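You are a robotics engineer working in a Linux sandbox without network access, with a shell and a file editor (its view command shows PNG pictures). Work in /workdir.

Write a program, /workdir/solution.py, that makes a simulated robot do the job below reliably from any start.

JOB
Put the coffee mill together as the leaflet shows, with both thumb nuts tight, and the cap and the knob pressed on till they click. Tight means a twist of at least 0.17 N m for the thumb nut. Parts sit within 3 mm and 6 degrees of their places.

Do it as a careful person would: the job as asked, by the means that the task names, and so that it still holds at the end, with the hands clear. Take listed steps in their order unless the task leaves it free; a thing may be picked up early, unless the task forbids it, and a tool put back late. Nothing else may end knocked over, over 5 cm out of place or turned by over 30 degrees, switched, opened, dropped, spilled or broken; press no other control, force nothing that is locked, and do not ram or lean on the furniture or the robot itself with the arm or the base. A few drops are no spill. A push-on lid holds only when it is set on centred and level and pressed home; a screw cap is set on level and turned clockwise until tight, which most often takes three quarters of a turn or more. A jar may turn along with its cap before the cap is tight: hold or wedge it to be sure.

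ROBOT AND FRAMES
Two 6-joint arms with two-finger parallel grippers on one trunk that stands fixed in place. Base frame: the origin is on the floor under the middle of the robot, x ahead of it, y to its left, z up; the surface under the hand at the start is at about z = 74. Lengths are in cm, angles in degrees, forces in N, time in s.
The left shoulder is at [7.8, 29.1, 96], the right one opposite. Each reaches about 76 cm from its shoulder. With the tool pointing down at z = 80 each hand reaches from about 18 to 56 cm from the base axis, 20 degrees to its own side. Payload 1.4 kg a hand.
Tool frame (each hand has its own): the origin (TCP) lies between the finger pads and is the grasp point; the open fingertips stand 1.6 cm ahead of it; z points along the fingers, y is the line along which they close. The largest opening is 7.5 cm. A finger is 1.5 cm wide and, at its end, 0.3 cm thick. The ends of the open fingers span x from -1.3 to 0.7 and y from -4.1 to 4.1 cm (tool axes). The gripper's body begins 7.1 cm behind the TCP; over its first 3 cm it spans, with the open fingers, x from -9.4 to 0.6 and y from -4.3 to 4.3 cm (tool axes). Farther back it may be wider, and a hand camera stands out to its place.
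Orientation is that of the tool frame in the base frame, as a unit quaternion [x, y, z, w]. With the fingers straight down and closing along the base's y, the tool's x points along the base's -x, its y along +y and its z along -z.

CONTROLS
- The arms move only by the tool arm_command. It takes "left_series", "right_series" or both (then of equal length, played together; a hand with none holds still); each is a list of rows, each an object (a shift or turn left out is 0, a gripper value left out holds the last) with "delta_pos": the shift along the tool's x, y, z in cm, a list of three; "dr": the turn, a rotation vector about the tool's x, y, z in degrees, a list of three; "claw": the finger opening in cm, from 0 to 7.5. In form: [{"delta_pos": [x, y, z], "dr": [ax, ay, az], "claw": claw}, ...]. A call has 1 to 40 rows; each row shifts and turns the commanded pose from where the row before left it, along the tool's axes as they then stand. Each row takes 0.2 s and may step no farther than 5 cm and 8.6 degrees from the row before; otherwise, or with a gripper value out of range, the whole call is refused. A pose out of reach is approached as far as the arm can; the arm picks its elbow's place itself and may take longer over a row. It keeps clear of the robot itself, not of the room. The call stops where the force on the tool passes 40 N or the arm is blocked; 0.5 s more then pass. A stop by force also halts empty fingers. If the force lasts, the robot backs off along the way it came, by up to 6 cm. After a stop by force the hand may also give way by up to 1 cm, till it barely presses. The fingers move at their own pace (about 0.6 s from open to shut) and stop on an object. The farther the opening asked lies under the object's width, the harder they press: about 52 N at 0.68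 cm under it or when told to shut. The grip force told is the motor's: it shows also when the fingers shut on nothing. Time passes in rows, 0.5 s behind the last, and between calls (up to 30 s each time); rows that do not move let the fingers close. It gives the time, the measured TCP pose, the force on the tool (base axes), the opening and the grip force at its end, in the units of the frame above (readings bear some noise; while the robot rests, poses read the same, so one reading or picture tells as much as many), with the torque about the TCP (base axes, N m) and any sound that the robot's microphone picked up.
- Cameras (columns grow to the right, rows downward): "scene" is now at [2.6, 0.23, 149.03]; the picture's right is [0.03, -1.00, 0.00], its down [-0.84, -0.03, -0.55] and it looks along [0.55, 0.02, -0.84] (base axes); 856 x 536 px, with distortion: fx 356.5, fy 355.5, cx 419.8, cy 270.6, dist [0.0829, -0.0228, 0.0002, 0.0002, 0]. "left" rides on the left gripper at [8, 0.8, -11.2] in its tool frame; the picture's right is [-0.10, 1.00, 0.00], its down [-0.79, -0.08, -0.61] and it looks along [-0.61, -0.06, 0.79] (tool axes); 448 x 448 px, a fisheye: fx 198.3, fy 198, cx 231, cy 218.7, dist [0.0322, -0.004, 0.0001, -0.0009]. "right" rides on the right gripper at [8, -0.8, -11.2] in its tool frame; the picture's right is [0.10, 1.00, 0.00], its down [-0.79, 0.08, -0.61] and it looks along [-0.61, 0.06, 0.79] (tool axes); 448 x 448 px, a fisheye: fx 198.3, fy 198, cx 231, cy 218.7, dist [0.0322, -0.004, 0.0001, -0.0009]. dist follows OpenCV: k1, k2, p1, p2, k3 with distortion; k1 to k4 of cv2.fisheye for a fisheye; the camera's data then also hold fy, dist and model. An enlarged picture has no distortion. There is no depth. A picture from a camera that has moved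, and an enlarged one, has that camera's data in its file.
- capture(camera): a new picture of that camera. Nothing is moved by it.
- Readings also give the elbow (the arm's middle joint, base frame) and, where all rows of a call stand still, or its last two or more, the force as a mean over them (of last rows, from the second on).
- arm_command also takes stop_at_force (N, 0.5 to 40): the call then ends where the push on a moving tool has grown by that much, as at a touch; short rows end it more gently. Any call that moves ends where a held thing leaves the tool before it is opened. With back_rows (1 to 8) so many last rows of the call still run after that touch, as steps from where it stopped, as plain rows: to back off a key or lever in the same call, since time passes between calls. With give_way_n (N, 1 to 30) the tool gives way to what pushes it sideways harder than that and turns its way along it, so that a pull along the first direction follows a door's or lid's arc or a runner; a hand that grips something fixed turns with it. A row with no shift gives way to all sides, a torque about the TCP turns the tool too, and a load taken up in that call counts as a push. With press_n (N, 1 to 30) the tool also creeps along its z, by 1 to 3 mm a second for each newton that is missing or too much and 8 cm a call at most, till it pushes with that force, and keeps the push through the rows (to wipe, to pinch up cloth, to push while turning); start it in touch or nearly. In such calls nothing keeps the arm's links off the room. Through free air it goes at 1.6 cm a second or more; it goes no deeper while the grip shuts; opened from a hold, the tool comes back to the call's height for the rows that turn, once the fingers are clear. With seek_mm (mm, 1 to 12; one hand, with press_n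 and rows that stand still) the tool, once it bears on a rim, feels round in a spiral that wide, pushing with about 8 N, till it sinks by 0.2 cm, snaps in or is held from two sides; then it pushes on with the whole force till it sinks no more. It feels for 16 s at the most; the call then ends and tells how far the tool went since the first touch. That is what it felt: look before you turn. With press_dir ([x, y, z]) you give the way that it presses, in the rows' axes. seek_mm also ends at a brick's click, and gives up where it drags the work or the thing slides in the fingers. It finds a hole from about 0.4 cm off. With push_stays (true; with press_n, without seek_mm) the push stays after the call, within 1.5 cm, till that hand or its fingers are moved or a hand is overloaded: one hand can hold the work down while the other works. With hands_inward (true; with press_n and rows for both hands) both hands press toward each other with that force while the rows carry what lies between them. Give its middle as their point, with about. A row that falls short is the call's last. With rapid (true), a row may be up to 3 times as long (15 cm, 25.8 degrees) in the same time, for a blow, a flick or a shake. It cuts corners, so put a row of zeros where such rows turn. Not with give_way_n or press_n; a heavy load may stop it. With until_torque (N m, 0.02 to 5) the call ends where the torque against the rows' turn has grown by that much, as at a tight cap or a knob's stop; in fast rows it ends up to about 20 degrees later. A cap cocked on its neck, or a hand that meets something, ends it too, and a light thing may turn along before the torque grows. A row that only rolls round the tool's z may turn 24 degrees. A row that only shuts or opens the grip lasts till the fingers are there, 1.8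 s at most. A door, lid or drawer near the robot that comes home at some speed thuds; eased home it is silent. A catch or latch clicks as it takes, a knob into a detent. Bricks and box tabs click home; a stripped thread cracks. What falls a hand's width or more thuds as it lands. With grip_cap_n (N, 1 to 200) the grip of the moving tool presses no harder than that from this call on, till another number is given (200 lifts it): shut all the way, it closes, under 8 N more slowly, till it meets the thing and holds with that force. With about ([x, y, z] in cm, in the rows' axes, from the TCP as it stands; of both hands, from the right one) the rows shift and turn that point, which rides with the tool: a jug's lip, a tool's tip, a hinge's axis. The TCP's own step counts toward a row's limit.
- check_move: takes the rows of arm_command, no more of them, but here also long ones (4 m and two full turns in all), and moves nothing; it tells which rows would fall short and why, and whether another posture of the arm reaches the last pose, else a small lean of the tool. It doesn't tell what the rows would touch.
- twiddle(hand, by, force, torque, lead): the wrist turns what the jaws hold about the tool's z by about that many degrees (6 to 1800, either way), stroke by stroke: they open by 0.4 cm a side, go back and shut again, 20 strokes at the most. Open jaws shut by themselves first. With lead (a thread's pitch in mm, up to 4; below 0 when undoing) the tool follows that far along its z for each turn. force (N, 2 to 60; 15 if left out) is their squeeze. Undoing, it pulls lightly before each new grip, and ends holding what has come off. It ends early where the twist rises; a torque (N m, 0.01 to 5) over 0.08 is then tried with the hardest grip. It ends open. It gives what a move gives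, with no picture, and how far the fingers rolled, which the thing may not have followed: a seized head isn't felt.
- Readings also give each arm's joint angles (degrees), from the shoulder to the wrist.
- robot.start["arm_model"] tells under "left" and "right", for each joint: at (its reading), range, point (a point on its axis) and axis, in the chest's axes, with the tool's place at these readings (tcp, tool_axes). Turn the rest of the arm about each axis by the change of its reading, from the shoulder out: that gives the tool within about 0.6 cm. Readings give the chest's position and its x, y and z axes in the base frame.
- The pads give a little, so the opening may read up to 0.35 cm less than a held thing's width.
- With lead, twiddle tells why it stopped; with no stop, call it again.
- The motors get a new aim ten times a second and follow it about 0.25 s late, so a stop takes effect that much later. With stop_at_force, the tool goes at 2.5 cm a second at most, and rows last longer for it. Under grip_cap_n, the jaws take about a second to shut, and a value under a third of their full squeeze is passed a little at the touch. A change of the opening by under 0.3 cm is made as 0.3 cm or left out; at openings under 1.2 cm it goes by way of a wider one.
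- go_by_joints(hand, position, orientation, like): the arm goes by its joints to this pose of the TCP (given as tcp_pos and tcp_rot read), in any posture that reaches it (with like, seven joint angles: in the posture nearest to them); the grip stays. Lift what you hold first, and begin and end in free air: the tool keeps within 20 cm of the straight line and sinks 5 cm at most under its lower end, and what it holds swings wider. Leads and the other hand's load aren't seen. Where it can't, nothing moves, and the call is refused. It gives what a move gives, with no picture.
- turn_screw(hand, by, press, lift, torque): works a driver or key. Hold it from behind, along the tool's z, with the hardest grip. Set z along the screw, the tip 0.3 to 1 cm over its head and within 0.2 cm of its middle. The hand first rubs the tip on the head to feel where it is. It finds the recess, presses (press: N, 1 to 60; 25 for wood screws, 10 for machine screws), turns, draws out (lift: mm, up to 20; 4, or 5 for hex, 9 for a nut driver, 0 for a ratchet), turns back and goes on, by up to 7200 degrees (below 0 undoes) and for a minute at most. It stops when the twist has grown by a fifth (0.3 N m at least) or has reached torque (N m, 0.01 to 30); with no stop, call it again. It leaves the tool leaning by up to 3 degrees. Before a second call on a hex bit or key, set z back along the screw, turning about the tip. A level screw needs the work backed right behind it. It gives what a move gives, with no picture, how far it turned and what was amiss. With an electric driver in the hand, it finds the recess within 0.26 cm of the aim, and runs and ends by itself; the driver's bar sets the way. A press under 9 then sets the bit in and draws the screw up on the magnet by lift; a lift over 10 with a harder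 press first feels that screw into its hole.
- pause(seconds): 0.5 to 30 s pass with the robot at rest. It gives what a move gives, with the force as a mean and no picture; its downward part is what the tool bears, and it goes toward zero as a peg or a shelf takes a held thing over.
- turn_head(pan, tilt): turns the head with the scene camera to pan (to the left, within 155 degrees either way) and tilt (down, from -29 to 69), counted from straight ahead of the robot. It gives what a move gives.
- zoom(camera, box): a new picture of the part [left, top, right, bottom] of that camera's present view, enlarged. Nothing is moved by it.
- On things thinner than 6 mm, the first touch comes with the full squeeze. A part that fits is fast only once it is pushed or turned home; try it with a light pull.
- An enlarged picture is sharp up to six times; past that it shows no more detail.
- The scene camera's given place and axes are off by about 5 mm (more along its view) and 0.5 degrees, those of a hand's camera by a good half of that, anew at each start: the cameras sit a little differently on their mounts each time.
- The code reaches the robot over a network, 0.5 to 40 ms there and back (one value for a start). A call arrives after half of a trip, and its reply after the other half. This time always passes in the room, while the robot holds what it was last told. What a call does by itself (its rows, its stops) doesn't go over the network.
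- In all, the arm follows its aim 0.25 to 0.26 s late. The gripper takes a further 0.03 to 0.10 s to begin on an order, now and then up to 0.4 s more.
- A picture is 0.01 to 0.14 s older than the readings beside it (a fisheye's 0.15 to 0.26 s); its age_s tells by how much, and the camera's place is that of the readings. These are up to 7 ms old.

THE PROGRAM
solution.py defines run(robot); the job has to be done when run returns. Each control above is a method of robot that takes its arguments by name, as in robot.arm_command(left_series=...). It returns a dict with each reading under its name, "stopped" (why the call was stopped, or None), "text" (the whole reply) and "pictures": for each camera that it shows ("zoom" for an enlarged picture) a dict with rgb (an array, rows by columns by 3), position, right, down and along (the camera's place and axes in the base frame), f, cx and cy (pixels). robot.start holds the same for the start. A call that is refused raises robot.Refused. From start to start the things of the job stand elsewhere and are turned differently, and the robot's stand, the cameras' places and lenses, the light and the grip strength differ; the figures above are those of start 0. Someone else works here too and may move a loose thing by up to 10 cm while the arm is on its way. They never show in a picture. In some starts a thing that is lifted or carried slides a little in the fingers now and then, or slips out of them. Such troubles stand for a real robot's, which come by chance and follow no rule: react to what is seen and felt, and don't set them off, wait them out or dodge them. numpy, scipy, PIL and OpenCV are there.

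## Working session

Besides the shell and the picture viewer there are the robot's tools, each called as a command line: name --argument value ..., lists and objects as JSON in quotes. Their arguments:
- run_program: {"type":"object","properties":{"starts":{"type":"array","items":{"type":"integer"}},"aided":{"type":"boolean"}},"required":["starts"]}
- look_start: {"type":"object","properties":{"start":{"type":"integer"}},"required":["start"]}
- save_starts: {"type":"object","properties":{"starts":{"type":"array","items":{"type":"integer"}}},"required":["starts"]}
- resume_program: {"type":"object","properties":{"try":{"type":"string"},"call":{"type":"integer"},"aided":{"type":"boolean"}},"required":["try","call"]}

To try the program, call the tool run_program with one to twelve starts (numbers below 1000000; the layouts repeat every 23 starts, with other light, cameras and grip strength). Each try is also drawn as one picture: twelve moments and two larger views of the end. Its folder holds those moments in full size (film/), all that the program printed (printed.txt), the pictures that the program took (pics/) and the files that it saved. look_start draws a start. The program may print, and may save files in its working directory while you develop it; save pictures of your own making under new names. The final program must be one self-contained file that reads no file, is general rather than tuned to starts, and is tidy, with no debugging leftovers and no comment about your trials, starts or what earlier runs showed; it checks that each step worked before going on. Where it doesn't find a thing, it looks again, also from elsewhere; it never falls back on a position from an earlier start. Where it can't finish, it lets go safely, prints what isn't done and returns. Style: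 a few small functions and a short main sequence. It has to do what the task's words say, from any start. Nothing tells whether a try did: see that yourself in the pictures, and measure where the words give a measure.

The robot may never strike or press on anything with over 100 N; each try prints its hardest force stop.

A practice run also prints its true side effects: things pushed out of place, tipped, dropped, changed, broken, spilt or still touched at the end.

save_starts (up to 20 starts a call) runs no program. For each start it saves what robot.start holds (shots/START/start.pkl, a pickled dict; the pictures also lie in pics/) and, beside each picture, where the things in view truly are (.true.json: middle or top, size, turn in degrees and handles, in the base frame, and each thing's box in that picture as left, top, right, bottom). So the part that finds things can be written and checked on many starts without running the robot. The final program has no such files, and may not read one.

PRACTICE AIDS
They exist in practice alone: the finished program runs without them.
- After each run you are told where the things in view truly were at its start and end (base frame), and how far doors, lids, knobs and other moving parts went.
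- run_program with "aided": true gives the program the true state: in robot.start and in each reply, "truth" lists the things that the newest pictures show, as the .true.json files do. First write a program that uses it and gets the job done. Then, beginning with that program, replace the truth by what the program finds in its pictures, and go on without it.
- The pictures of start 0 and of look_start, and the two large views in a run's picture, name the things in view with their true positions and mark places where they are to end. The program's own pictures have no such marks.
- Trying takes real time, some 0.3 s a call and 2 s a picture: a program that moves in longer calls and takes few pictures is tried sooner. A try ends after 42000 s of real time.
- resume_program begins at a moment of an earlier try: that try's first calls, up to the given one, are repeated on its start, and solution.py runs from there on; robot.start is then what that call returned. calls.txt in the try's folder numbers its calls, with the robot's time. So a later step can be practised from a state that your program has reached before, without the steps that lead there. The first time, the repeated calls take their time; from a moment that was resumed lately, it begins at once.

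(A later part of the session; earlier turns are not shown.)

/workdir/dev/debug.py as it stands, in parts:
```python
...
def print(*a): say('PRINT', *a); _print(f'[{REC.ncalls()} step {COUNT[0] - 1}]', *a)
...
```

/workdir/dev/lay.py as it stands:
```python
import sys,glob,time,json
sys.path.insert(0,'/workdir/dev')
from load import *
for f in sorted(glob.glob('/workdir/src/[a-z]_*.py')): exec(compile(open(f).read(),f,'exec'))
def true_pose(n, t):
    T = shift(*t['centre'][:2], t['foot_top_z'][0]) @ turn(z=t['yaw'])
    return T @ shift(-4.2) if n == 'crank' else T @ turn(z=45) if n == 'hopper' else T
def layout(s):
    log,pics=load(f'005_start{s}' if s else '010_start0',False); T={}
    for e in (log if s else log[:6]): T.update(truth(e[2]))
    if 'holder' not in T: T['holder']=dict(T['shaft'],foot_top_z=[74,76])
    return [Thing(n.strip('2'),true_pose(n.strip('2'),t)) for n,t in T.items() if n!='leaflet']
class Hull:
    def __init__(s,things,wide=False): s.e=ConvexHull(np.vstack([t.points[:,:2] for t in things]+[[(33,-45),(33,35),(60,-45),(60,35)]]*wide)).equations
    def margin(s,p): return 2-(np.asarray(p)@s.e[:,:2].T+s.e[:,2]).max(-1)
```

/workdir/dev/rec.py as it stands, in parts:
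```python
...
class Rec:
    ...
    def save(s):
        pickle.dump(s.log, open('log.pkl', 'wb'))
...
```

run_program --starts '[797,798,799,800,801,802,803,804,805,806]'

```text
start 797: the program ran to its end; ended at 1732 s after 723 calls; force stops 0; side effects: none; picture: runs/062_start797/film.png
truly, at the start (base frame, cm): coffee mill case middle [52.5, -15.0, 79.7], turned -90.0 degrees; burr shaft middle [58.8, -32.1, 81.7], turned -86.0 degrees; ring burr middle [44.4, -42.6, 75.4], turned -173.0 degrees; bean hopper middle [53.0, 2.0, 76.3], turned -172.0 degrees; hopper lid middle [37.7, 7.9, 74.8], turned -105.0 degrees; mill crank middle [46.4, -30.4, 75.0], turned 178.0 degrees; grounds drawer middle [37.9, -17.3, 76.2], turned -20.0 degrees; thumb nut middle [54.1, 16.8, 74.7], turned 106.0 degrees; thumb nut middle [37.2, 27.9, 74.7], turned 121.0 degrees; shaft cap middle [51.4, -38.3, 74.9], turned 156.0 degrees; crank knob middle [48.2, -49.4, 75.7], turned -148.0 degrees; shaft holder middle [58.8, -32.1, 75.0], turned -86.0 degrees
truly, at the end (base frame, cm): coffee mill case middle [50.0, 0.1, 79.7], turned -139.0 degrees; burr shaft middle [50.1, 0.1, 86.1], turned -44.0 degrees; ring burr middle [50.1, 0.1, 83.3], turned -73.0 degrees; bean hopper middle [50.1, 0.1, 86.0], turned -139.0 degrees; hopper lid middle [50.1, 0.1, 88.7], turned -100.0 degrees; steel spacer middle [50.1, 0.1, 90.1], turned -31.0 degrees; mill crank middle [47.2, -3.0, 91.3], turned -134.0 degrees; grounds drawer middle [48.7, 1.8, 77.4], turned -139.0 degrees; thumb nut middle [49.6, -6.9, 84.8], turned -15.0 degrees; thumb nut middle [50.5, 7.2, 84.8], turned 9.0 degrees; shaft cap middle [50.1, 0.0, 92.9], turned -85.0 degrees;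 crank knob middle [44.3, -6.0, 92.4], turned -87.0 degrees

start 798: the program ran to its end; ended at 1611 s after 713 calls; force stops 0; side effects: none; picture: runs/062_start798/film.png
truly, at the start (base frame, cm): coffee mill case middle [59.0, -6.8, 79.7], turned 49.0 degrees; burr shaft middle [56.7, -25.0, 81.7], turned -66.0 degrees; ring burr middle [37.7, -40.0, 75.4], turned -133.0 degrees; bean hopper middle [60.4, 16.6, 76.3], turned -101.0 degrees; hopper lid middle [57.2, 31.3, 74.8], turned 2.0 degrees; steel spacer middle [46.1, -49.4, 74.5], turned 49.0 degrees; mill crank middle [51.4, -33.0, 75.0], turned -174.0 degrees; grounds drawer middle [43.8, 17.2, 76.2], turned -118.0 degrees; thumb nut middle [41.4, 34.3, 74.7], turned 102.0 degrees; thumb nut middle [32.4, 38.4, 74.7], turned -73.0 degrees; shaft cap middle [37.6, -12.7, 74.9], turned -9.0 degrees; crank knob middle [42.4, -3.9, 75.7], turned 49.0 degrees
truly, at the end (base frame, cm): coffee mill case middle [41.6, 1.6, 79.7], turned 20.0 degrees; burr shaft middle [41.7, 1.6, 86.1], turned -71.0 degrees; ring burr middle [41.6, 1.6, 83.3], turned -54.0 degrees; bean hopper middle [41.6, 1.6, 86.0], turned -159.0 degrees; hopper lid middle [41.6, 1.6, 88.7], turned -38.0 degrees; steel spacer middle [41.6, 1.6, 90.1], turned 156.0 degrees; mill crank middle [45.7, 3.0, 91.3], turned 19.0 degrees; grounds drawer middle [42.3, -0.5, 77.4], turned 20.0 degrees; thumb nut middle [44.6, 8.0, 84.8], turned 13.0 degrees; thumb nut middle [38.7, -4.8, 84.8], turned 153.0 degrees; shaft cap middle [41.7, 1.6, 92.8], turned -20.0 degrees; crank knob middle [49.6, 4.3, 92.5], turned -126.0 degrees

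start 799: the program ran to its end; ended at 1478 s after 648 calls; force stops 0; side effects: none; picture: runs/062_start799/film.png
truly, at the start (base frame, cm): coffee mill case middle [53.8, 8.3, 79.7], turned 92.0 degrees; burr shaft middle [57.5, -5.5, 81.7], turned -125.0 degrees; ring burr middle [36.4, 11.3, 75.4], turned -94.0 degrees; bean hopper middle [53.8, 29.4, 76.3], turned 143.0 degrees; hopper lid middle [38.9, 53.7, 74.8], turned 9.0 degrees; steel spacer middle [47.0, -7.0, 74.5], turned -109.0 degrees; mill crank middle [33.0, -29.0, 75.0], turned 151.0 degrees; grounds drawer middle [36.4, 21.8, 76.2], turned 168.0 degrees; thumb nut middle [40.2, 34.5, 74.7], turned 1.0 degrees; thumb nut middle [50.0, 45.5, 74.7], turned 89.0 degrees; shaft cap middle [45.4, -26.3, 74.9], turned 112.0 degrees; crank knob middle [30.3, -18.2, 75.7], turned -10.0 degrees; shaft holder middle [57.5, -5.5, 75.0], turned -125.0 degrees
truly, at the end (base frame, cm): coffee mill case middle [35.7, 4.6, 79.7], turned 31.0 degrees; burr shaft middle [35.7, 4.6, 86.1], turned -59.0 degrees; ring burr middle [35.7, 4.6, 83.3], turned -93.0 degrees; bean hopper middle [35.7, 4.5, 86.0], turned 31.0 degrees; hopper lid middle [35.7, 4.6, 88.7], turned -66.0 degrees; steel spacer middle [35.7, 4.6, 90.1], turned -77.0 degrees; mill crank middle [39.3, 6.8, 91.3], turned 31.0 degrees; grounds drawer middle [46.2, 13.2, 76.2], turned 101.0 degrees; thumb nut middle [33.9, -2.3, 84.8], turned -163.0 degrees; thumb nut middle [37.4, 11.4, 84.8], turned 10.0 degrees; shaft cap middle [35.7, 4.6, 92.8], turned 68.0 degrees; crank knob middle [42.8, 9.0, 92.6], turned 34.0 degrees
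Trouble: the drawer is not where it should be
Trouble: no arm can pick up the drawer
Trouble: no arm can pick up the drawer
Trouble: no arm can pick up the drawer
Trouble: no arm can pick up the drawer
Trouble: no arm can pick up the drawer
Trouble: no arm can pick up the drawer
Not done: the drawer, shutting it, checking the crank

start 800: the program ran to its end; ended at 1595 s after 707 calls; force stops 0; side effects: none; picture: runs/062_start800/film.png
truly, at the start (base frame, cm): coffee mill case middle [58.2, -6.5, 79.7], turned -87.0 degrees; burr shaft middle [58.6, -24.5, 81.7], turned -79.0 degrees; ring burr middle [69.1, -13.3, 75.4], turned 84.0 degrees; bean hopper middle [52.2, 26.3, 76.3], turned 70.0 degrees; hopper lid middle [44.5, -1.2, 74.8], turned 179.0 degrees; steel spacer middle [44.6, -14.8, 74.5], turned -123.0 degrees; mill crank middle [46.8, -29.8, 75.0], turned -127.0 degrees; grounds drawer middle [65.3, 7.0, 76.2], turned -92.0 degrees; thumb nut middle [37.6, 1.6, 74.7], turned -121.0 degrees; thumb nut middle [48.3, 9.6, 74.7], turned 34.0 degrees; shaft cap middle [51.0, -18.9, 74.9], turned -160.0 degrees; crank knob middle [48.1, -45.7, 75.7], turned 121.0 degrees
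truly, at the end (base frame, cm): coffee mill case middle [47.4, -6.2, 79.7], turned -128.0 degrees; bean hopper middle [47.5, -6.3, 86.0], turned 52.0 degrees; hopper lid middle [47.5, -6.3, 88.7], turned 137.0 degrees; steel spacer middle [47.5, -6.3, 90.1], turned -105.0 degrees; mill crank middle [44.8, -9.7, 91.3], turned -128.0 degrees; grounds drawer middle [45.7, -4.8, 77.4], turned -128.0 degrees; thumb nut middle [48.2, -13.2, 84.8], turned -156.0 degrees; thumb nut middle [46.5, 0.8, 84.8], turned -31.0 degrees; shaft cap middle [47.5, -6.4, 92.8], turned 118.0 degrees; crank knob middle [42.3, -13.0, 92.5], turned 157.0 degrees
Trouble: the drawer does not go on

start 801: the program ran to its end; ended at 1665 s after 728 calls; force stops 0; side effects: none; picture: runs/062_start801/film.png
truly, at the start (base frame, cm): coffee mill case middle [64.9, 5.0, 79.7], turned 140.0 degrees; burr shaft middle [56.6, -13.7, 81.7], turned -70.0 degrees; ring burr middle [58.0, -46.0, 75.4], turned 151.0 degrees; bean hopper middle [63.2, 25.9, 76.3], turned 15.0 degrees; hopper lid middle [46.4, 23.0, 74.8], turned -19.0 degrees; steel spacer middle [45.9, -37.2, 74.5], turned 167.0 degrees; mill crank middle [53.8, -35.5, 75.0], turned -143.0 degrees; grounds drawer middle [43.1, 6.3, 76.2], turned 151.0 degrees; thumb nut middle [42.3, 31.6, 74.7], turned 3.0 degrees; thumb nut middle [45.9, 36.4, 74.7], turned 11.0 degrees; shaft cap middle [52.4, 2.9, 74.9], turned -39.0 degrees; crank knob middle [46.8, -27.1, 75.7], turned -114.0 degrees; shaft holder middle [56.6, -13.7, 75.0], turned -70.0 degrees
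truly, at the end (base frame, cm): coffee mill case middle [46.0, -2.5, 79.7], turned 11.0 degrees; ring burr middle [46.1, -2.4, 83.3], turned -138.0 degrees; bean hopper middle [46.0, -2.4, 86.0], turned 10.0 degrees; hopper lid middle [46.1, -2.4, 88.7], turned 33.0 degrees; steel spacer middle [46.1, -2.4, 90.1], turned -92.0 degrees; mill crank middle [50.3, -1.5, 91.3], turned 11.0 degrees; grounds drawer middle [46.3, -4.6, 77.4], turned 11.0 degrees; thumb nut middle [50.0, 3.4, 84.8], turned -128.0 degrees; thumb nut middle [42.0, -8.3, 84.8], turned -100.0 degrees; shaft cap middle [46.2, -2.3, 92.8], turned -163.0 degrees; crank knob middle [54.3, -0.7, 92.5], turned -12.0 degrees
Trouble: the fingers lost the case

start 802: the program ran to its end; ended at 1174 s after 331 calls; force stops 0; side effects: none; picture: runs/062_start802/film.png
truly, at the start (base frame, cm): coffee mill case middle [56.5, -0.9, 79.7], turned 156.0 degrees; burr shaft middle [49.9, -17.1, 81.7], turned -118.0 degrees; ring burr middle [41.6, -7.7, 75.4], turned -66.0 degrees; bean hopper middle [58.3, 19.3, 76.3], turned 47.0 degrees; hopper lid middle [57.5, 35.7, 74.8], turned -61.0 degrees; steel spacer middle [59.4, -22.9, 74.5], turned 92.0 degrees; mill crank middle [51.7, -39.0, 75.0], turned 138.0 degrees; grounds drawer middle [40.3, 5.9, 76.2], turned 170.0 degrees; thumb nut middle [41.6, 20.1, 74.7], turned -170.0 degrees; thumb nut middle [39.6, 37.9, 74.7], turned 74.0 degrees; shaft cap middle [40.0, -18.9, 74.9], turned -84.0 degrees; crank knob middle [51.3, -28.2, 75.7], turned 132.0 degrees; shaft holder middle [49.9, -17.1, 75.0], turned -118.0 degrees
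truly, at the end (base frame, cm): coffee mill case middle [45.4, 7.6, 79.7], turned -141.0 degrees; burr shaft middle [52.8, 8.6, 84.2], turned -15.0 degrees; ring burr middle [41.6, -7.7, 75.4], turned -66.0 degrees; bean hopper middle [58.3, 19.3, 76.3], turned 47.0 degrees; hopper lid middle [57.5, 35.7, 74.8], turned -61.0 degrees; steel spacer middle [59.4, -22.9, 74.5], turned 92.0 degrees; mill crank middle [51.7, -39.0, 75.0], turned 138.0 degrees; grounds drawer middle [44.7, 47.8, 76.2], turned -121.0 degrees; thumb nut middle [41.6, 20.1, 74.7], turned -170.0 degrees; thumb nut middle [39.6, 37.9, 74.7], turned 74.0 degrees; shaft cap middle [40.0, -18.9, 74.9], turned -84.0 degrees; crank knob middle [51.3, -28.2, 75.7], turned 132.0 degrees
Trouble: the shaft is not where it should be
Trouble: the shaft slipped out of the fingers
Trouble: the shaft is nowhere to be seen
Trouble: the shaft is not where it should be
Trouble: the shaft is nowhere to be seen
Trouble: the shaft is nowhere to be seen
Trouble: the shaft is nowhere to be seen
Not done: the shaft, the ring burr, the hopper, the first nut, tightening it, the second nut, tightening it, the lid, the spacer, the crank, the cap, pressing it on, the knob, pressing it on, the drawer, shutting it, checking the crank

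start 803: the program ran to its end; ended at 1639 s after 714 calls; force stops 0; side effects: none; picture: runs/062_start803/film.png
truly, at the start (base frame, cm): coffee mill case middle [53.2, 4.7, 79.7], turned -175.0 degrees; burr shaft middle [57.8, -14.5, 81.7], turned -120.0 degrees; ring burr middle [40.1, 8.0, 75.4], turned -5.0 degrees; bean hopper middle [59.5, 27.0, 76.3], turned -135.0 degrees; hopper lid middle [52.5, 47.7, 74.8], turned 83.0 degrees; steel spacer middle [45.5, -18.5, 74.5], turned -101.0 degrees; mill crank middle [50.4, -24.9, 75.0], turned 26.0 degrees; grounds drawer middle [43.8, 20.3, 76.2], turned -93.0 degrees; thumb nut middle [39.4, 29.5, 74.7], turned -25.0 degrees; thumb nut middle [46.5, 27.3, 74.7], turned -151.0 degrees; shaft cap middle [45.5, -33.2, 74.9], turned 99.0 degrees; crank knob middle [41.8, -3.7, 75.7], turned -150.0 degrees; shaft holder middle [57.8, -14.5, 75.0], turned -120.0 degrees
truly, at the end (base frame, cm): coffee mill case middle [47.2, 4.4, 79.7], turned -142.0 degrees; burr shaft middle [47.3, 4.4, 86.1], turned -142.0 degrees; ring burr middle [47.2, 4.4, 83.3], turned 126.0 degrees; bean hopper middle [47.3, 4.4, 86.0], turned -143.0 degrees; hopper lid middle [47.3, 4.4, 88.7], turned 75.0 degrees; steel spacer middle [47.3, 4.3, 90.1], turned -154.0 degrees; mill crank middle [44.0, 1.7, 91.4], turned -142.0 degrees; grounds drawer middle [45.8, 6.1, 77.4], turned -142.0 degrees; thumb nut middle [46.3, -2.6, 84.8], turned 1.0 degrees; thumb nut middle [48.1, 11.4, 84.8], turned 169.0 degrees; shaft cap middle [47.3, 4.3, 92.8], turned -134.0 degrees; crank knob middle [40.7, -0.8, 92.6], turned 128.0 degrees
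Trouble: the fingers did not get down to the knob
Trouble: the crank has been moved

start 804: the program ran to its end; ended at 1629 s after 714 calls; force stops 0; side effects: none; picture: runs/062_start804/film.png
truly, at the start (base frame, cm): coffee mill case middle [53.7, -14.4, 79.7], turned 2.0 degrees; burr shaft middle [44.8, -27.3, 81.7], turned -77.0 degrees; ring burr middle [39.9, -15.5, 75.4], turned -48.0 degrees; bean hopper middle [55.8, 10.6, 76.3], turned -114.0 degrees; hopper lid middle [43.8, 30.5, 74.8], turned 92.0 degrees; steel spacer middle [35.7, -21.4, 74.5], turned -13.0 degrees; mill crank middle [61.1, -28.6, 75.0], turned -142.0 degrees; grounds drawer middle [35.3, 13.9, 76.2], turned 6.0 degrees; thumb nut middle [55.8, -1.6, 74.7], turned 120.0 degrees; thumb nut middle [33.1, -11.8, 74.7], turned -77.0 degrees; shaft cap middle [44.6, -2.4, 74.9], turned 54.0 degrees; crank knob middle [34.1, -27.6, 75.7], turned -34.0 degrees; shaft holder middle [44.8, -27.3, 75.0], turned -77.0 degrees
truly, at the end (base frame, cm): coffee mill case middle [37.7, -14.4, 79.7], turned -9.0 degrees; burr shaft middle [37.8, -14.4, 86.1], turned -8.0 degrees; ring burr middle [37.7, -14.4, 83.3], turned 4.0 degrees; bean hopper middle [37.7, -14.4, 86.0], turned 171.0 degrees; hopper lid middle [37.7, -14.4, 88.7], turned 15.0 degrees; steel spacer middle [37.7, -14.4, 90.1], turned 148.0 degrees; mill crank middle [42.0, -15.0, 91.3], turned -8.0 degrees; grounds drawer middle [37.3, -16.6, 77.4], turned -9.0 degrees; thumb nut middle [43.4, -10.2, 84.8], turned 112.0 degrees; thumb nut middle [32.0, -18.6, 84.8], turned -80.0 degrees; shaft cap middle [37.8, -14.4, 92.8], turned 76.0 degrees; crank knob middle [46.1, -15.6, 92.5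], turned -89.0 degrees
Trouble: the spacer is not where it should be

start 805: the program ran to its end; ended at 1477 s after 666 calls; force stops 1, the hardest at 42 N; side effects: none; picture: runs/062_start805/film.png
truly, at the start (base frame, cm): coffee mill case middle [55.6, 2.8, 79.7], turned -83.0 degrees; burr shaft middle [58.6, -10.3, 81.7], turned -109.0 degrees; ring burr middle [43.5, -20.0, 75.4], turned -13.0 degrees; bean hopper middle [51.5, 20.0, 76.3], turned 2.0 degrees; hopper lid middle [42.6, 33.9, 74.8], turned -73.0 degrees; steel spacer middle [38.2, -31.6, 74.5], turned -56.0 degrees; mill crank middle [47.5, -32.6, 75.0], turned -61.0 degrees; grounds drawer middle [37.8, 13.1, 76.2], turned 178.0 degrees; thumb nut middle [62.9, 32.6, 74.7], turned 46.0 degrees; thumb nut middle [38.9, 24.4, 74.7], turned -173.0 degrees; shaft cap middle [51.3, -23.8, 74.9], turned -151.0 degrees; crank knob middle [50.6, -17.6, 75.7], turned -29.0 degrees
truly, at the end (base frame, cm): coffee mill case middle [39.8, 1.7, 79.7], turned 18.0 degrees; ring burr middle [39.7, 1.7, 83.3], turned 64.0 degrees; bean hopper middle [39.6, 1.7, 86.0], turned -162.0 degrees; hopper lid middle [39.7, 1.6, 88.7], turned -111.0 degrees; steel spacer middle [39.6, 1.7, 90.1], turned 36.0 degrees; mill crank middle [43.7, 3.0, 91.4], turned 18.0 degrees; grounds drawer middle [40.3, -0.5, 77.4], turned 18.0 degrees; thumb nut middle [36.5, -4.6, 84.8], turned -105.0 degrees; thumb nut middle [43.0, 8.0, 84.8], turned 106.0 degrees; shaft cap middle [39.7, 1.7, 92.8], turned -178.0 degrees; crank knob middle [47.6, 4.3, 92.6], turned 20.0 degrees

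start 806: the program ran to its end; ended at 1765 s after 768 calls; force stops 0; side effects: none; picture: runs/062_start806/film.png
truly, at the start (base frame, cm): coffee mill case middle [62.2, 0.0, 79.7], turned -180.0 degrees; burr shaft middle [47.1, -14.2, 81.7], turned -56.0 degrees; ring burr middle [48.6, -4.2, 75.4], turned -94.0 degrees; bean hopper middle [52.0, 23.3, 76.3], turned 87.0 degrees; hopper lid middle [51.2, 47.9, 74.8], turned -26.0 degrees; steel spacer middle [45.4, 8.3, 74.5], turned -171.0 degrees; mill crank middle [51.3, -28.3, 75.0], turned 103.0 degrees; grounds drawer middle [37.8, 18.6, 76.2], turned -158.0 degrees; thumb nut middle [64.5, 14.0, 74.7], turned 90.0 degrees; thumb nut middle [41.0, 0.3, 74.7], turned 132.0 degrees; shaft cap middle [36.1, -14.8, 74.9], turned 149.0 degrees; crank knob middle [40.4, -38.2, 75.7], turned -86.0 degrees; shaft holder middle [47.1, -14.2, 75.0], turned -56.0 degrees
truly, at the end (base frame, cm): coffee mill case middle [49.5, 1.5, 79.7], turned -139.0 degrees; burr shaft middle [49.5, 1.5, 86.1], turned -50.0 degrees; ring burr middle [49.5, 1.5, 83.3], turned -38.0 degrees; bean hopper middle [49.5, 1.5, 86.0], turned 42.0 degrees; hopper lid middle [49.5, 1.5, 88.7], turned -30.0 degrees; steel spacer middle [49.5, 1.5, 90.1], turned -148.0 degrees; mill crank middle [46.2, -1.3, 91.3], turned -140.0 degrees; grounds drawer middle [48.2, 3.2, 77.4], turned -139.0 degrees; thumb nut middle [50.0, 8.5, 84.8], turned 49.0 degrees; thumb nut middle [49.0, -5.6, 84.8], turned 173.0 degrees; shaft cap middle [49.5, 1.4, 92.8], turned -127.0 degrees; crank knob middle [43.0, -3.9, 92.5], turned 28.0 degrees
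Trouble: the hopper slipped out of the fingers
Trouble: the hopper slipped out of the fingers
```

```bash
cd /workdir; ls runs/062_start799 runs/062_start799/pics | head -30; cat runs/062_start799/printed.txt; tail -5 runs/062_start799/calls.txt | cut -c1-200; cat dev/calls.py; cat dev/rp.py
```

```text
runs/062_start799:
calls.txt
film
film.png
pics
printed.txt
solution.py

runs/062_start799/pics:
000_left.json
000_left.png
000_right.json
000_right.png
000_scene.json
000_scene.png
005_scene.json
005_scene.png
006_zoom.json
006_zoom.png
007_zoom.json
007_zoom.png
008_zoom.json
008_zoom.png
009_zoom.json
009_zoom.png
010_zoom.json
010_zoom.png
011_zoom.json
011_zoom.png
012_zoom.json
Trouble: the drawer is not where it should be
Trouble: no arm can pick up the drawer
Trouble: no arm can pick up the drawer
Trouble: no arm can pick up the drawer
Trouble: no arm can pick up the drawer
Trouble: no arm can pick up the drawer
Trouble: no arm can pick up the drawer
Not done: the drawer, shutting it, checking the crank
644 1477.6 s zoom
645 1477.7 s zoom
646 1477.7 s zoom
647 1477.7 s zoom
648 1477.7 s zoom
"""calls.py run a b [names]: readings by call from log.pkl"""
import sys; sys.path.insert(0,'/workdir/dev')
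from lay import *
run,a,b=sys.argv[1],int(sys.argv[2]),int(sys.argv[3]); names=sys.argv[4:]
n=0
for name,kw,r in pickle.load(open(f'/workdir/runs/{run}/log.pkl','rb')):
    if name not in('note','start'): n+=1
    if name=='zoom': last=truth(r)
    if not a<=n<=b: continue
    if name=='arm_command':
        s='left' if 'left_series' in kw else 'right'
        extra=[l[:110] for l in r['text'].split('\n') if any(k in l for k in('heard','left the tool','out of reach'))]
        print(n,s[0],len(kw[s+'_series']),np.round(r[s+'_tcp_pos'],1).tolist(),np.round(r[s+'_contact_force']).astype(int).tolist(),r[s+'_grip_width'],r['stopped'] or '',*extra)
    if name=='note' and kw['what']=='see':
        print(n,kw['who'],kw['thing'][0],round(kw['share'],2),place(kw['fit']).round(1).tolist(),round(yaw(kw['fit'])),gap(kw['thing'][1],kw['fit']).round(1).tolist(),*[(k,last[k]['centre'],last[k]['yaw'],last[k]['tilt']) for k in names if k in last])
    if name=='note' and kw['what']=='overview': print(n,'SURVEY',*[(t[0],place(t[1]).round(1).tolist(),round(yaw(t[1]) if tilt(t[1])<45 else bearing(t[1][:,2])),round(tilt(t[1]))) for t in kw['things'] if t[0] in names])
# replay of saved pictures of an unaided run
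import sys; sys.path.insert(0,'/workdir/dev')
from lay import *
import os
from PIL import Image
class Replay:
    def __init__(s,run,k):
        s.files=sorted(glob.glob(f'/workdir/runs/{run}/pics/*.png'),key=lambda f:int(os.path.basename(f).split('_')[0]))
        s.i=[int(os.path.basename(f).split('_')[0]) for f in s.files].index(k)
        s.start=dict(pictures={c:dict(json.load(open(f'/workdir/runs/{run}/pics/000_{c}.json')),rgb=np.array(Image.open(f'/workdir/runs/{run}/pics/000_{c}.png').convert('RGB'))) for c in ('scene','left','right')})
    def nxt(s):
        f=s.files[s.i]; s.i+=1; d=json.load(open(f[:-3]+'json')); d['rgb']=np.array(Image.open(f).convert('RGB')); return d
    def turn_head(s,**k): pass
    def capture(s,camera): return dict(pictures={camera:s.nxt()})
    def zoom(s,camera,box): return dict(pictures={'zoom':s.nxt()})
def ov(run,k,table=None,skew=np.eye(4)):
    r=Replay(run,k); v=overview(r,skew,table); v.enlarge=lambda p:v.picture; return v
def draw(pic,things,f,box=None,sc=1):
    im=pic.rgb.copy()
    if box is not None: im=im[box[1]:box[3],box[0]:box[2]]
    im=cv2.resize(im,None,fx=sc,fy=sc,interpolation=cv2.INTER_CUBIC); o=np.array(box[:2]) if box is not None else 0
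    for t in things:
        for p in pic.trace(t.model,t.pose,(),2)[0]:
            cv2.circle(im,tuple(((p-o+.5)*sc-.5).round().astype(int).tolist()),0,(0,255,0),-1)
    Image.fromarray(im).save(f)
```

View /workdir/runs/062_start799/film.png

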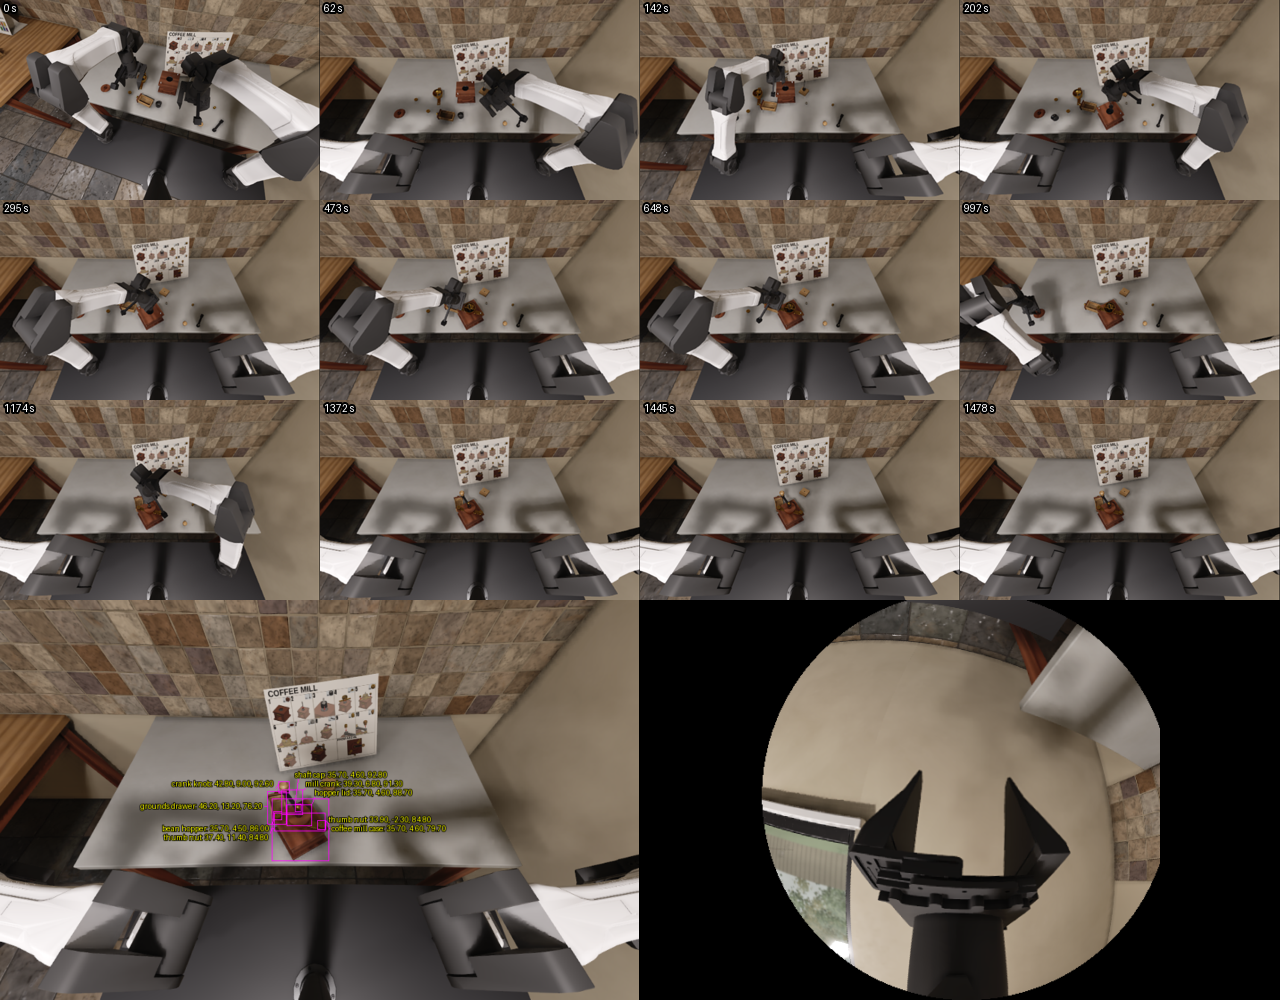

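View /workdir/runs/062_start802/film.png

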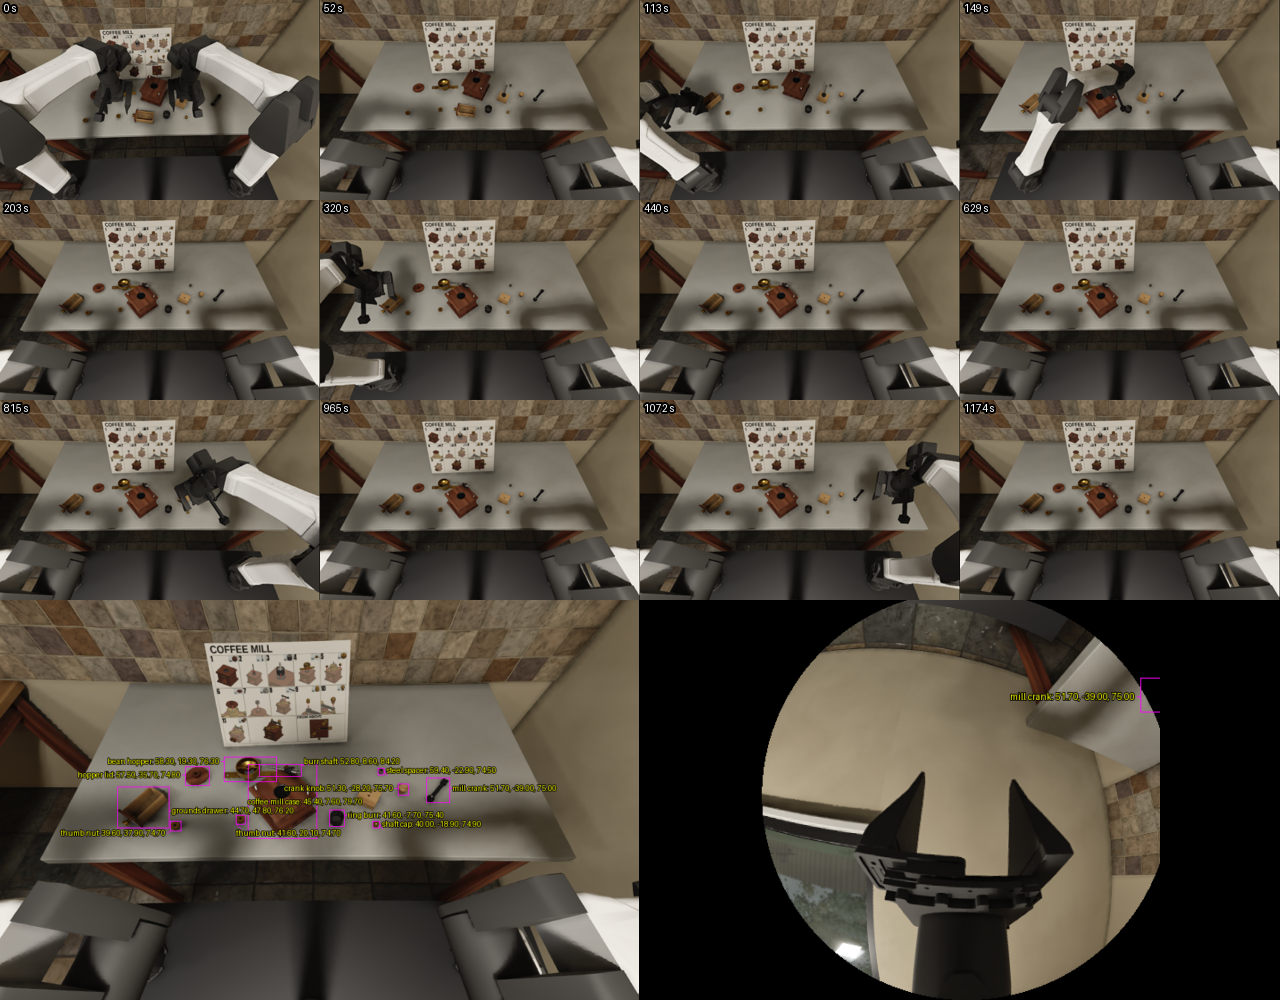

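```bash
cd /workdir && ls runs/062_start799/film && cat dev/mont.py && python - <<'EOF'
from PIL import Image
import glob
fs=sorted(glob.glob('/workdir/runs/062_start799/film/*'))
print(Image.open(fs[0]).size)
im=Image.new('RGB',(4*330,2*280))
for k,f in enumerate(fs[1:9]):
    a=Image.open(f).convert('RGB'); w,h=a.size
    im.paste(a.crop((int(.27*w),int(.33*h),int(.57*w),int(.73*h))).resize((330,280),Image.LANCZOS),(k%4*330,k//4*280))
im.save('/workdir/tmp/m.png')
EOF
```

```text
00_0s.png
01_62s.png
02_142s.png
03_202s.png
04_295s.png
05_473s.png
06_648s.png
07_997s.png
08_1174s.png
09_1372s.png
10_1445s.png
11_1478s.png
import sys, numpy as np
from PIL import Image, ImageDraw
def montage(items, cols, out, size=None, labels=None):
    ims=[Image.open(i).convert('RGB') if isinstance(i,str) else (Image.fromarray(i) if isinstance(i,np.ndarray) else i) for i in items]
    if size is None: size=ims[0].size
    rows=(len(ims)+cols-1)//cols
    M=Image.new('RGB',(cols*size[0],rows*size[1]))
    for k,im in enumerate(ims):
        s=min(size[0]/im.size[0],size[1]/im.size[1])
        im=im.resize((int(im.size[0]*s),int(im.size[1]*s)),Image.LANCZOS)
        if labels:
            d=ImageDraw.Draw(im); d.rectangle([0,0,7*len(str(labels[k]))+4,12],fill=(0,0,0)); d.text((2,0),str(labels[k]),fill=(255,255,0))
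        M.paste(im,((k%cols)*size[0],(k//cols)*size[1]))
    M.save(out)
if __name__=='__main__':
    out,cols,w,h=sys.argv[1],int(sys.argv[2]),int(sys.argv[3]),int(sys.argv[4])
    fs=sys.argv[5:]
    montage(fs,cols,out,(w,h),[ '/'.join(f.split('/')[-3::2])[:-4] for f in fs])
(640, 400)
```

View /workdir/tmp/m.png

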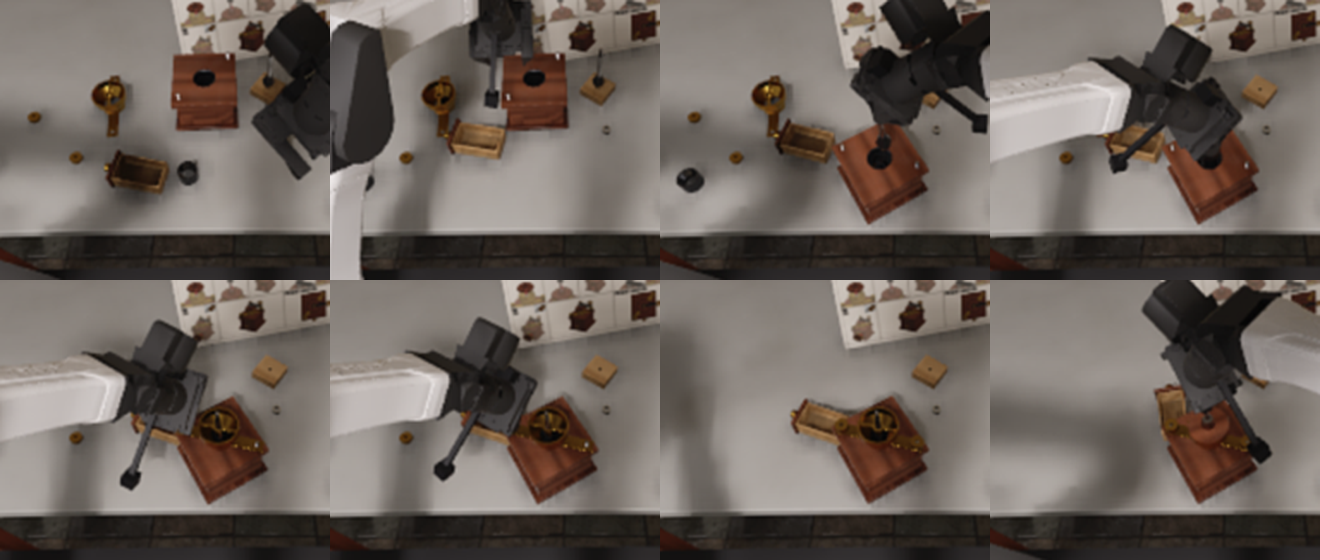

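```bash
cd /workdir; sed -n 60,125p runs/062_start802/calls.txt | cut -c1-150 | awk '{printf "%s %s %s | ", $1,$2,$4} END{print ""}'; ls runs/062_start802/pics/*.png | sed 's/.*\///' | tr '\n' ' ' | cut -c1-2500
```

```text
60 154.2 arm_command | 61 155.2 arm_command | 62 157.5 arm_command | 63 157.5 zoom | 64 164.9 arm_command | 65 171.7 arm_command | 66 171.7 zoom | 67 175.8 arm_command | 68 175.8 zoom | 69 180.5 arm_command | 70 181.6 arm_command | 71 184.3 arm_command | 72 184.3 zoom | 73 184.5 zoom | 74 192.4 arm_command | 75 193.2 go_by_joints | 76 194.5 arm_command | 77 202.2 arm_command | 78 203.3 turn_head | 79 203.3 capture | 80 203.3 zoom | 81 203.3 zoom | 82 203.4 zoom | 83 203.4 zoom | 84 203.5 zoom | 85 203.5 zoom | 86 204.7 zoom | 87 240.6 arm_command | 88 240.7 zoom | 89 240.9 zoom | 90 241.0 zoom | 91 247.2 arm_command | 92 254.9 arm_command | 93 255.0 zoom | 94 255.2 zoom | 95 255.3 zoom | 96 262.8 arm_command | 97 269.1 arm_command | 98 269.1 zoom | 99 276.9 arm_command | 100 283.8 arm_command | 101 283.8 zoom | 102 288.1 arm_command | 103 288.1 zoom | 104 295.3 arm_command | 105 300.8 arm_command | 106 300.8 zoom | 107 306.6 arm_command | 108 310.9 arm_command | 109 310.9 zoom | 110 315.3 arm_command | 111 319.6 arm_command | 112 319.6 zoom | 113 324.0 arm_command | 114 330.1 arm_command | 115 330.2 zoom | 116 338.6 arm_command | 117 344.6 arm_command | 118 344.6 zoom | 119 345.3 zoom | 120 353.5 arm_command | 121 358.3 arm_command | 122 358.3 zoom | 123 364.9 arm_command | 124 369.8 arm_command | 125 369.8 zoom | 
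000_left.png 000_right.png 000_scene.png 006_scene.png 007_zoom.png 008_zoom.png 009_zoom.png 010_zoom.png 011_zoom.png 012_zoom.png 013_zoom.png 016_zoom.png 018_zoom.png 019_zoom.png 022_zoom.png 023_zoom.png 025_zoom.png 026_zoom.png 031_zoom.png 033_zoom.png 034_zoom.png 037_zoom.png 038_zoom.png 040_zoom.png 041_zoom.png 046_zoom.png 048_zoom.png 053_zoom.png 056_zoom.png 065_zoom.png 068_zoom.png 079_zoom.png 083_zoom.png 085_zoom.png 090_zoom.png 091_zoom.png 099_scene.png 100_zoom.png 101_zoom.png 102_zoom.png 103_zoom.png 104_zoom.png 105_zoom.png 106_zoom.png 109_zoom.png 110_zoom.png 111_zoom.png 115_zoom.png 116_zoom.png 117_zoom.png 121_zoom.png 125_zoom.png 127_zoom.png 131_zoom.png 134_zoom.png 138_zoom.png 141_zoom.png 145_zoom.png 146_zoom.png 150_zoom.png 153_zoom.png 156_scene.png 157_zoom.png 158_zoom.png 159_zoom.png 160_zoom.png 161_zoom.png 162_zoom.png 163_zoom.png 164_zoom.png 166_zoom.png 169_scene.png 170_zoom.png 171_zoom.png 172_zoom.png 173_zoom.png 174_zoom.png 175_zoom.png 176_zoom.png 177_zoom.png 180_zoom.png 181_zoom.png 184_scene.png 185_zoom.png 186_zoom.png 187_zoom.png 188_zoom.png 189_zoom.png 190_zoom.png 191_zoom.png 194_zoom.png 195_zoom.png 196_zoom.png 199_zoom.png 200_zoom.png 201_zoom.png 205_zoom.png 208_zoom.png 210_zoom.png 214_zoom.png 217_zoom.png 220_zoom.png 223_zoom.png 227_zoom.png 228_zoom.png 231_zoom.png 234_zoom.png 238_scene.png 239_zoom.png 240_zoom.png 241_zoom.png 242_zoom.png 243_zoom.png 244_zoom.png 245_zoom.png 246_zoom.png 247_zoom.png 250_scene.png 251_zoom.png 252_zoom.png 253_zoom.png 254_zoom.png 255_zoom.png 256_zoom.png 257_zoom.png 259_zoom.png 260_zoom.png 261_zoom.png 265_zoom.png 266_zoom.png 267_zoom.png 270_zoom.png 273_zoom.png 276_zoom.png 279_zoom.png 282_zoom.png 285_zoom.png 288_zoom.png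 292_zoom.png 293_zoom.png 296_zoom.png 299_zoom.png 302_scene.png 303_zoom.png 304_zoom.png 305_zoom.png 306_zoom.png 307_zoom.png 308_zoom.png 309_zoom.png 310_zoom.png 311_zoom.png 314_scene.png 315_zoom.png 316_zoom.png 317_zoom.png 318_zoom.png 319_zoom.png 320_zoom.png 321_zoom.png 323_zoom.png 324_zoom.png 325_zoom.png 329_zoom.png 330_zoom.png 331_zoom.png 334_zoom.png 337_zoom.png 339_zoom.png 342_zoom.png 346_zoom.png 349_zoom.png 352_zoom.png 355_zoom.png 356_zoom.png 359_zoom.png 363_zoom.png 366_scene.png 367_zoom.png 368_zoom.png 369_zoom.png 370_zoom.png 371_zoom.png 372_zoom.png 373_zoom.png 374_zoom.png 375_zoom.png 
```

```bash
cd /workdir && P=runs/062_start802/pics; python dev/mont.py tmp/m.png 4 330 330 $P/083_zoom.png $P/085_zoom.png $P/090_zoom.png $P/091_zoom.png $P/106_zoom.png $P/109_zoom.png $P/163_zoom.png $P/164_zoom.png $P/166_zoom.png $P/177_zoom.png $P/180_zoom.png $P/181_zoom.png
```

```text
(no output)
```

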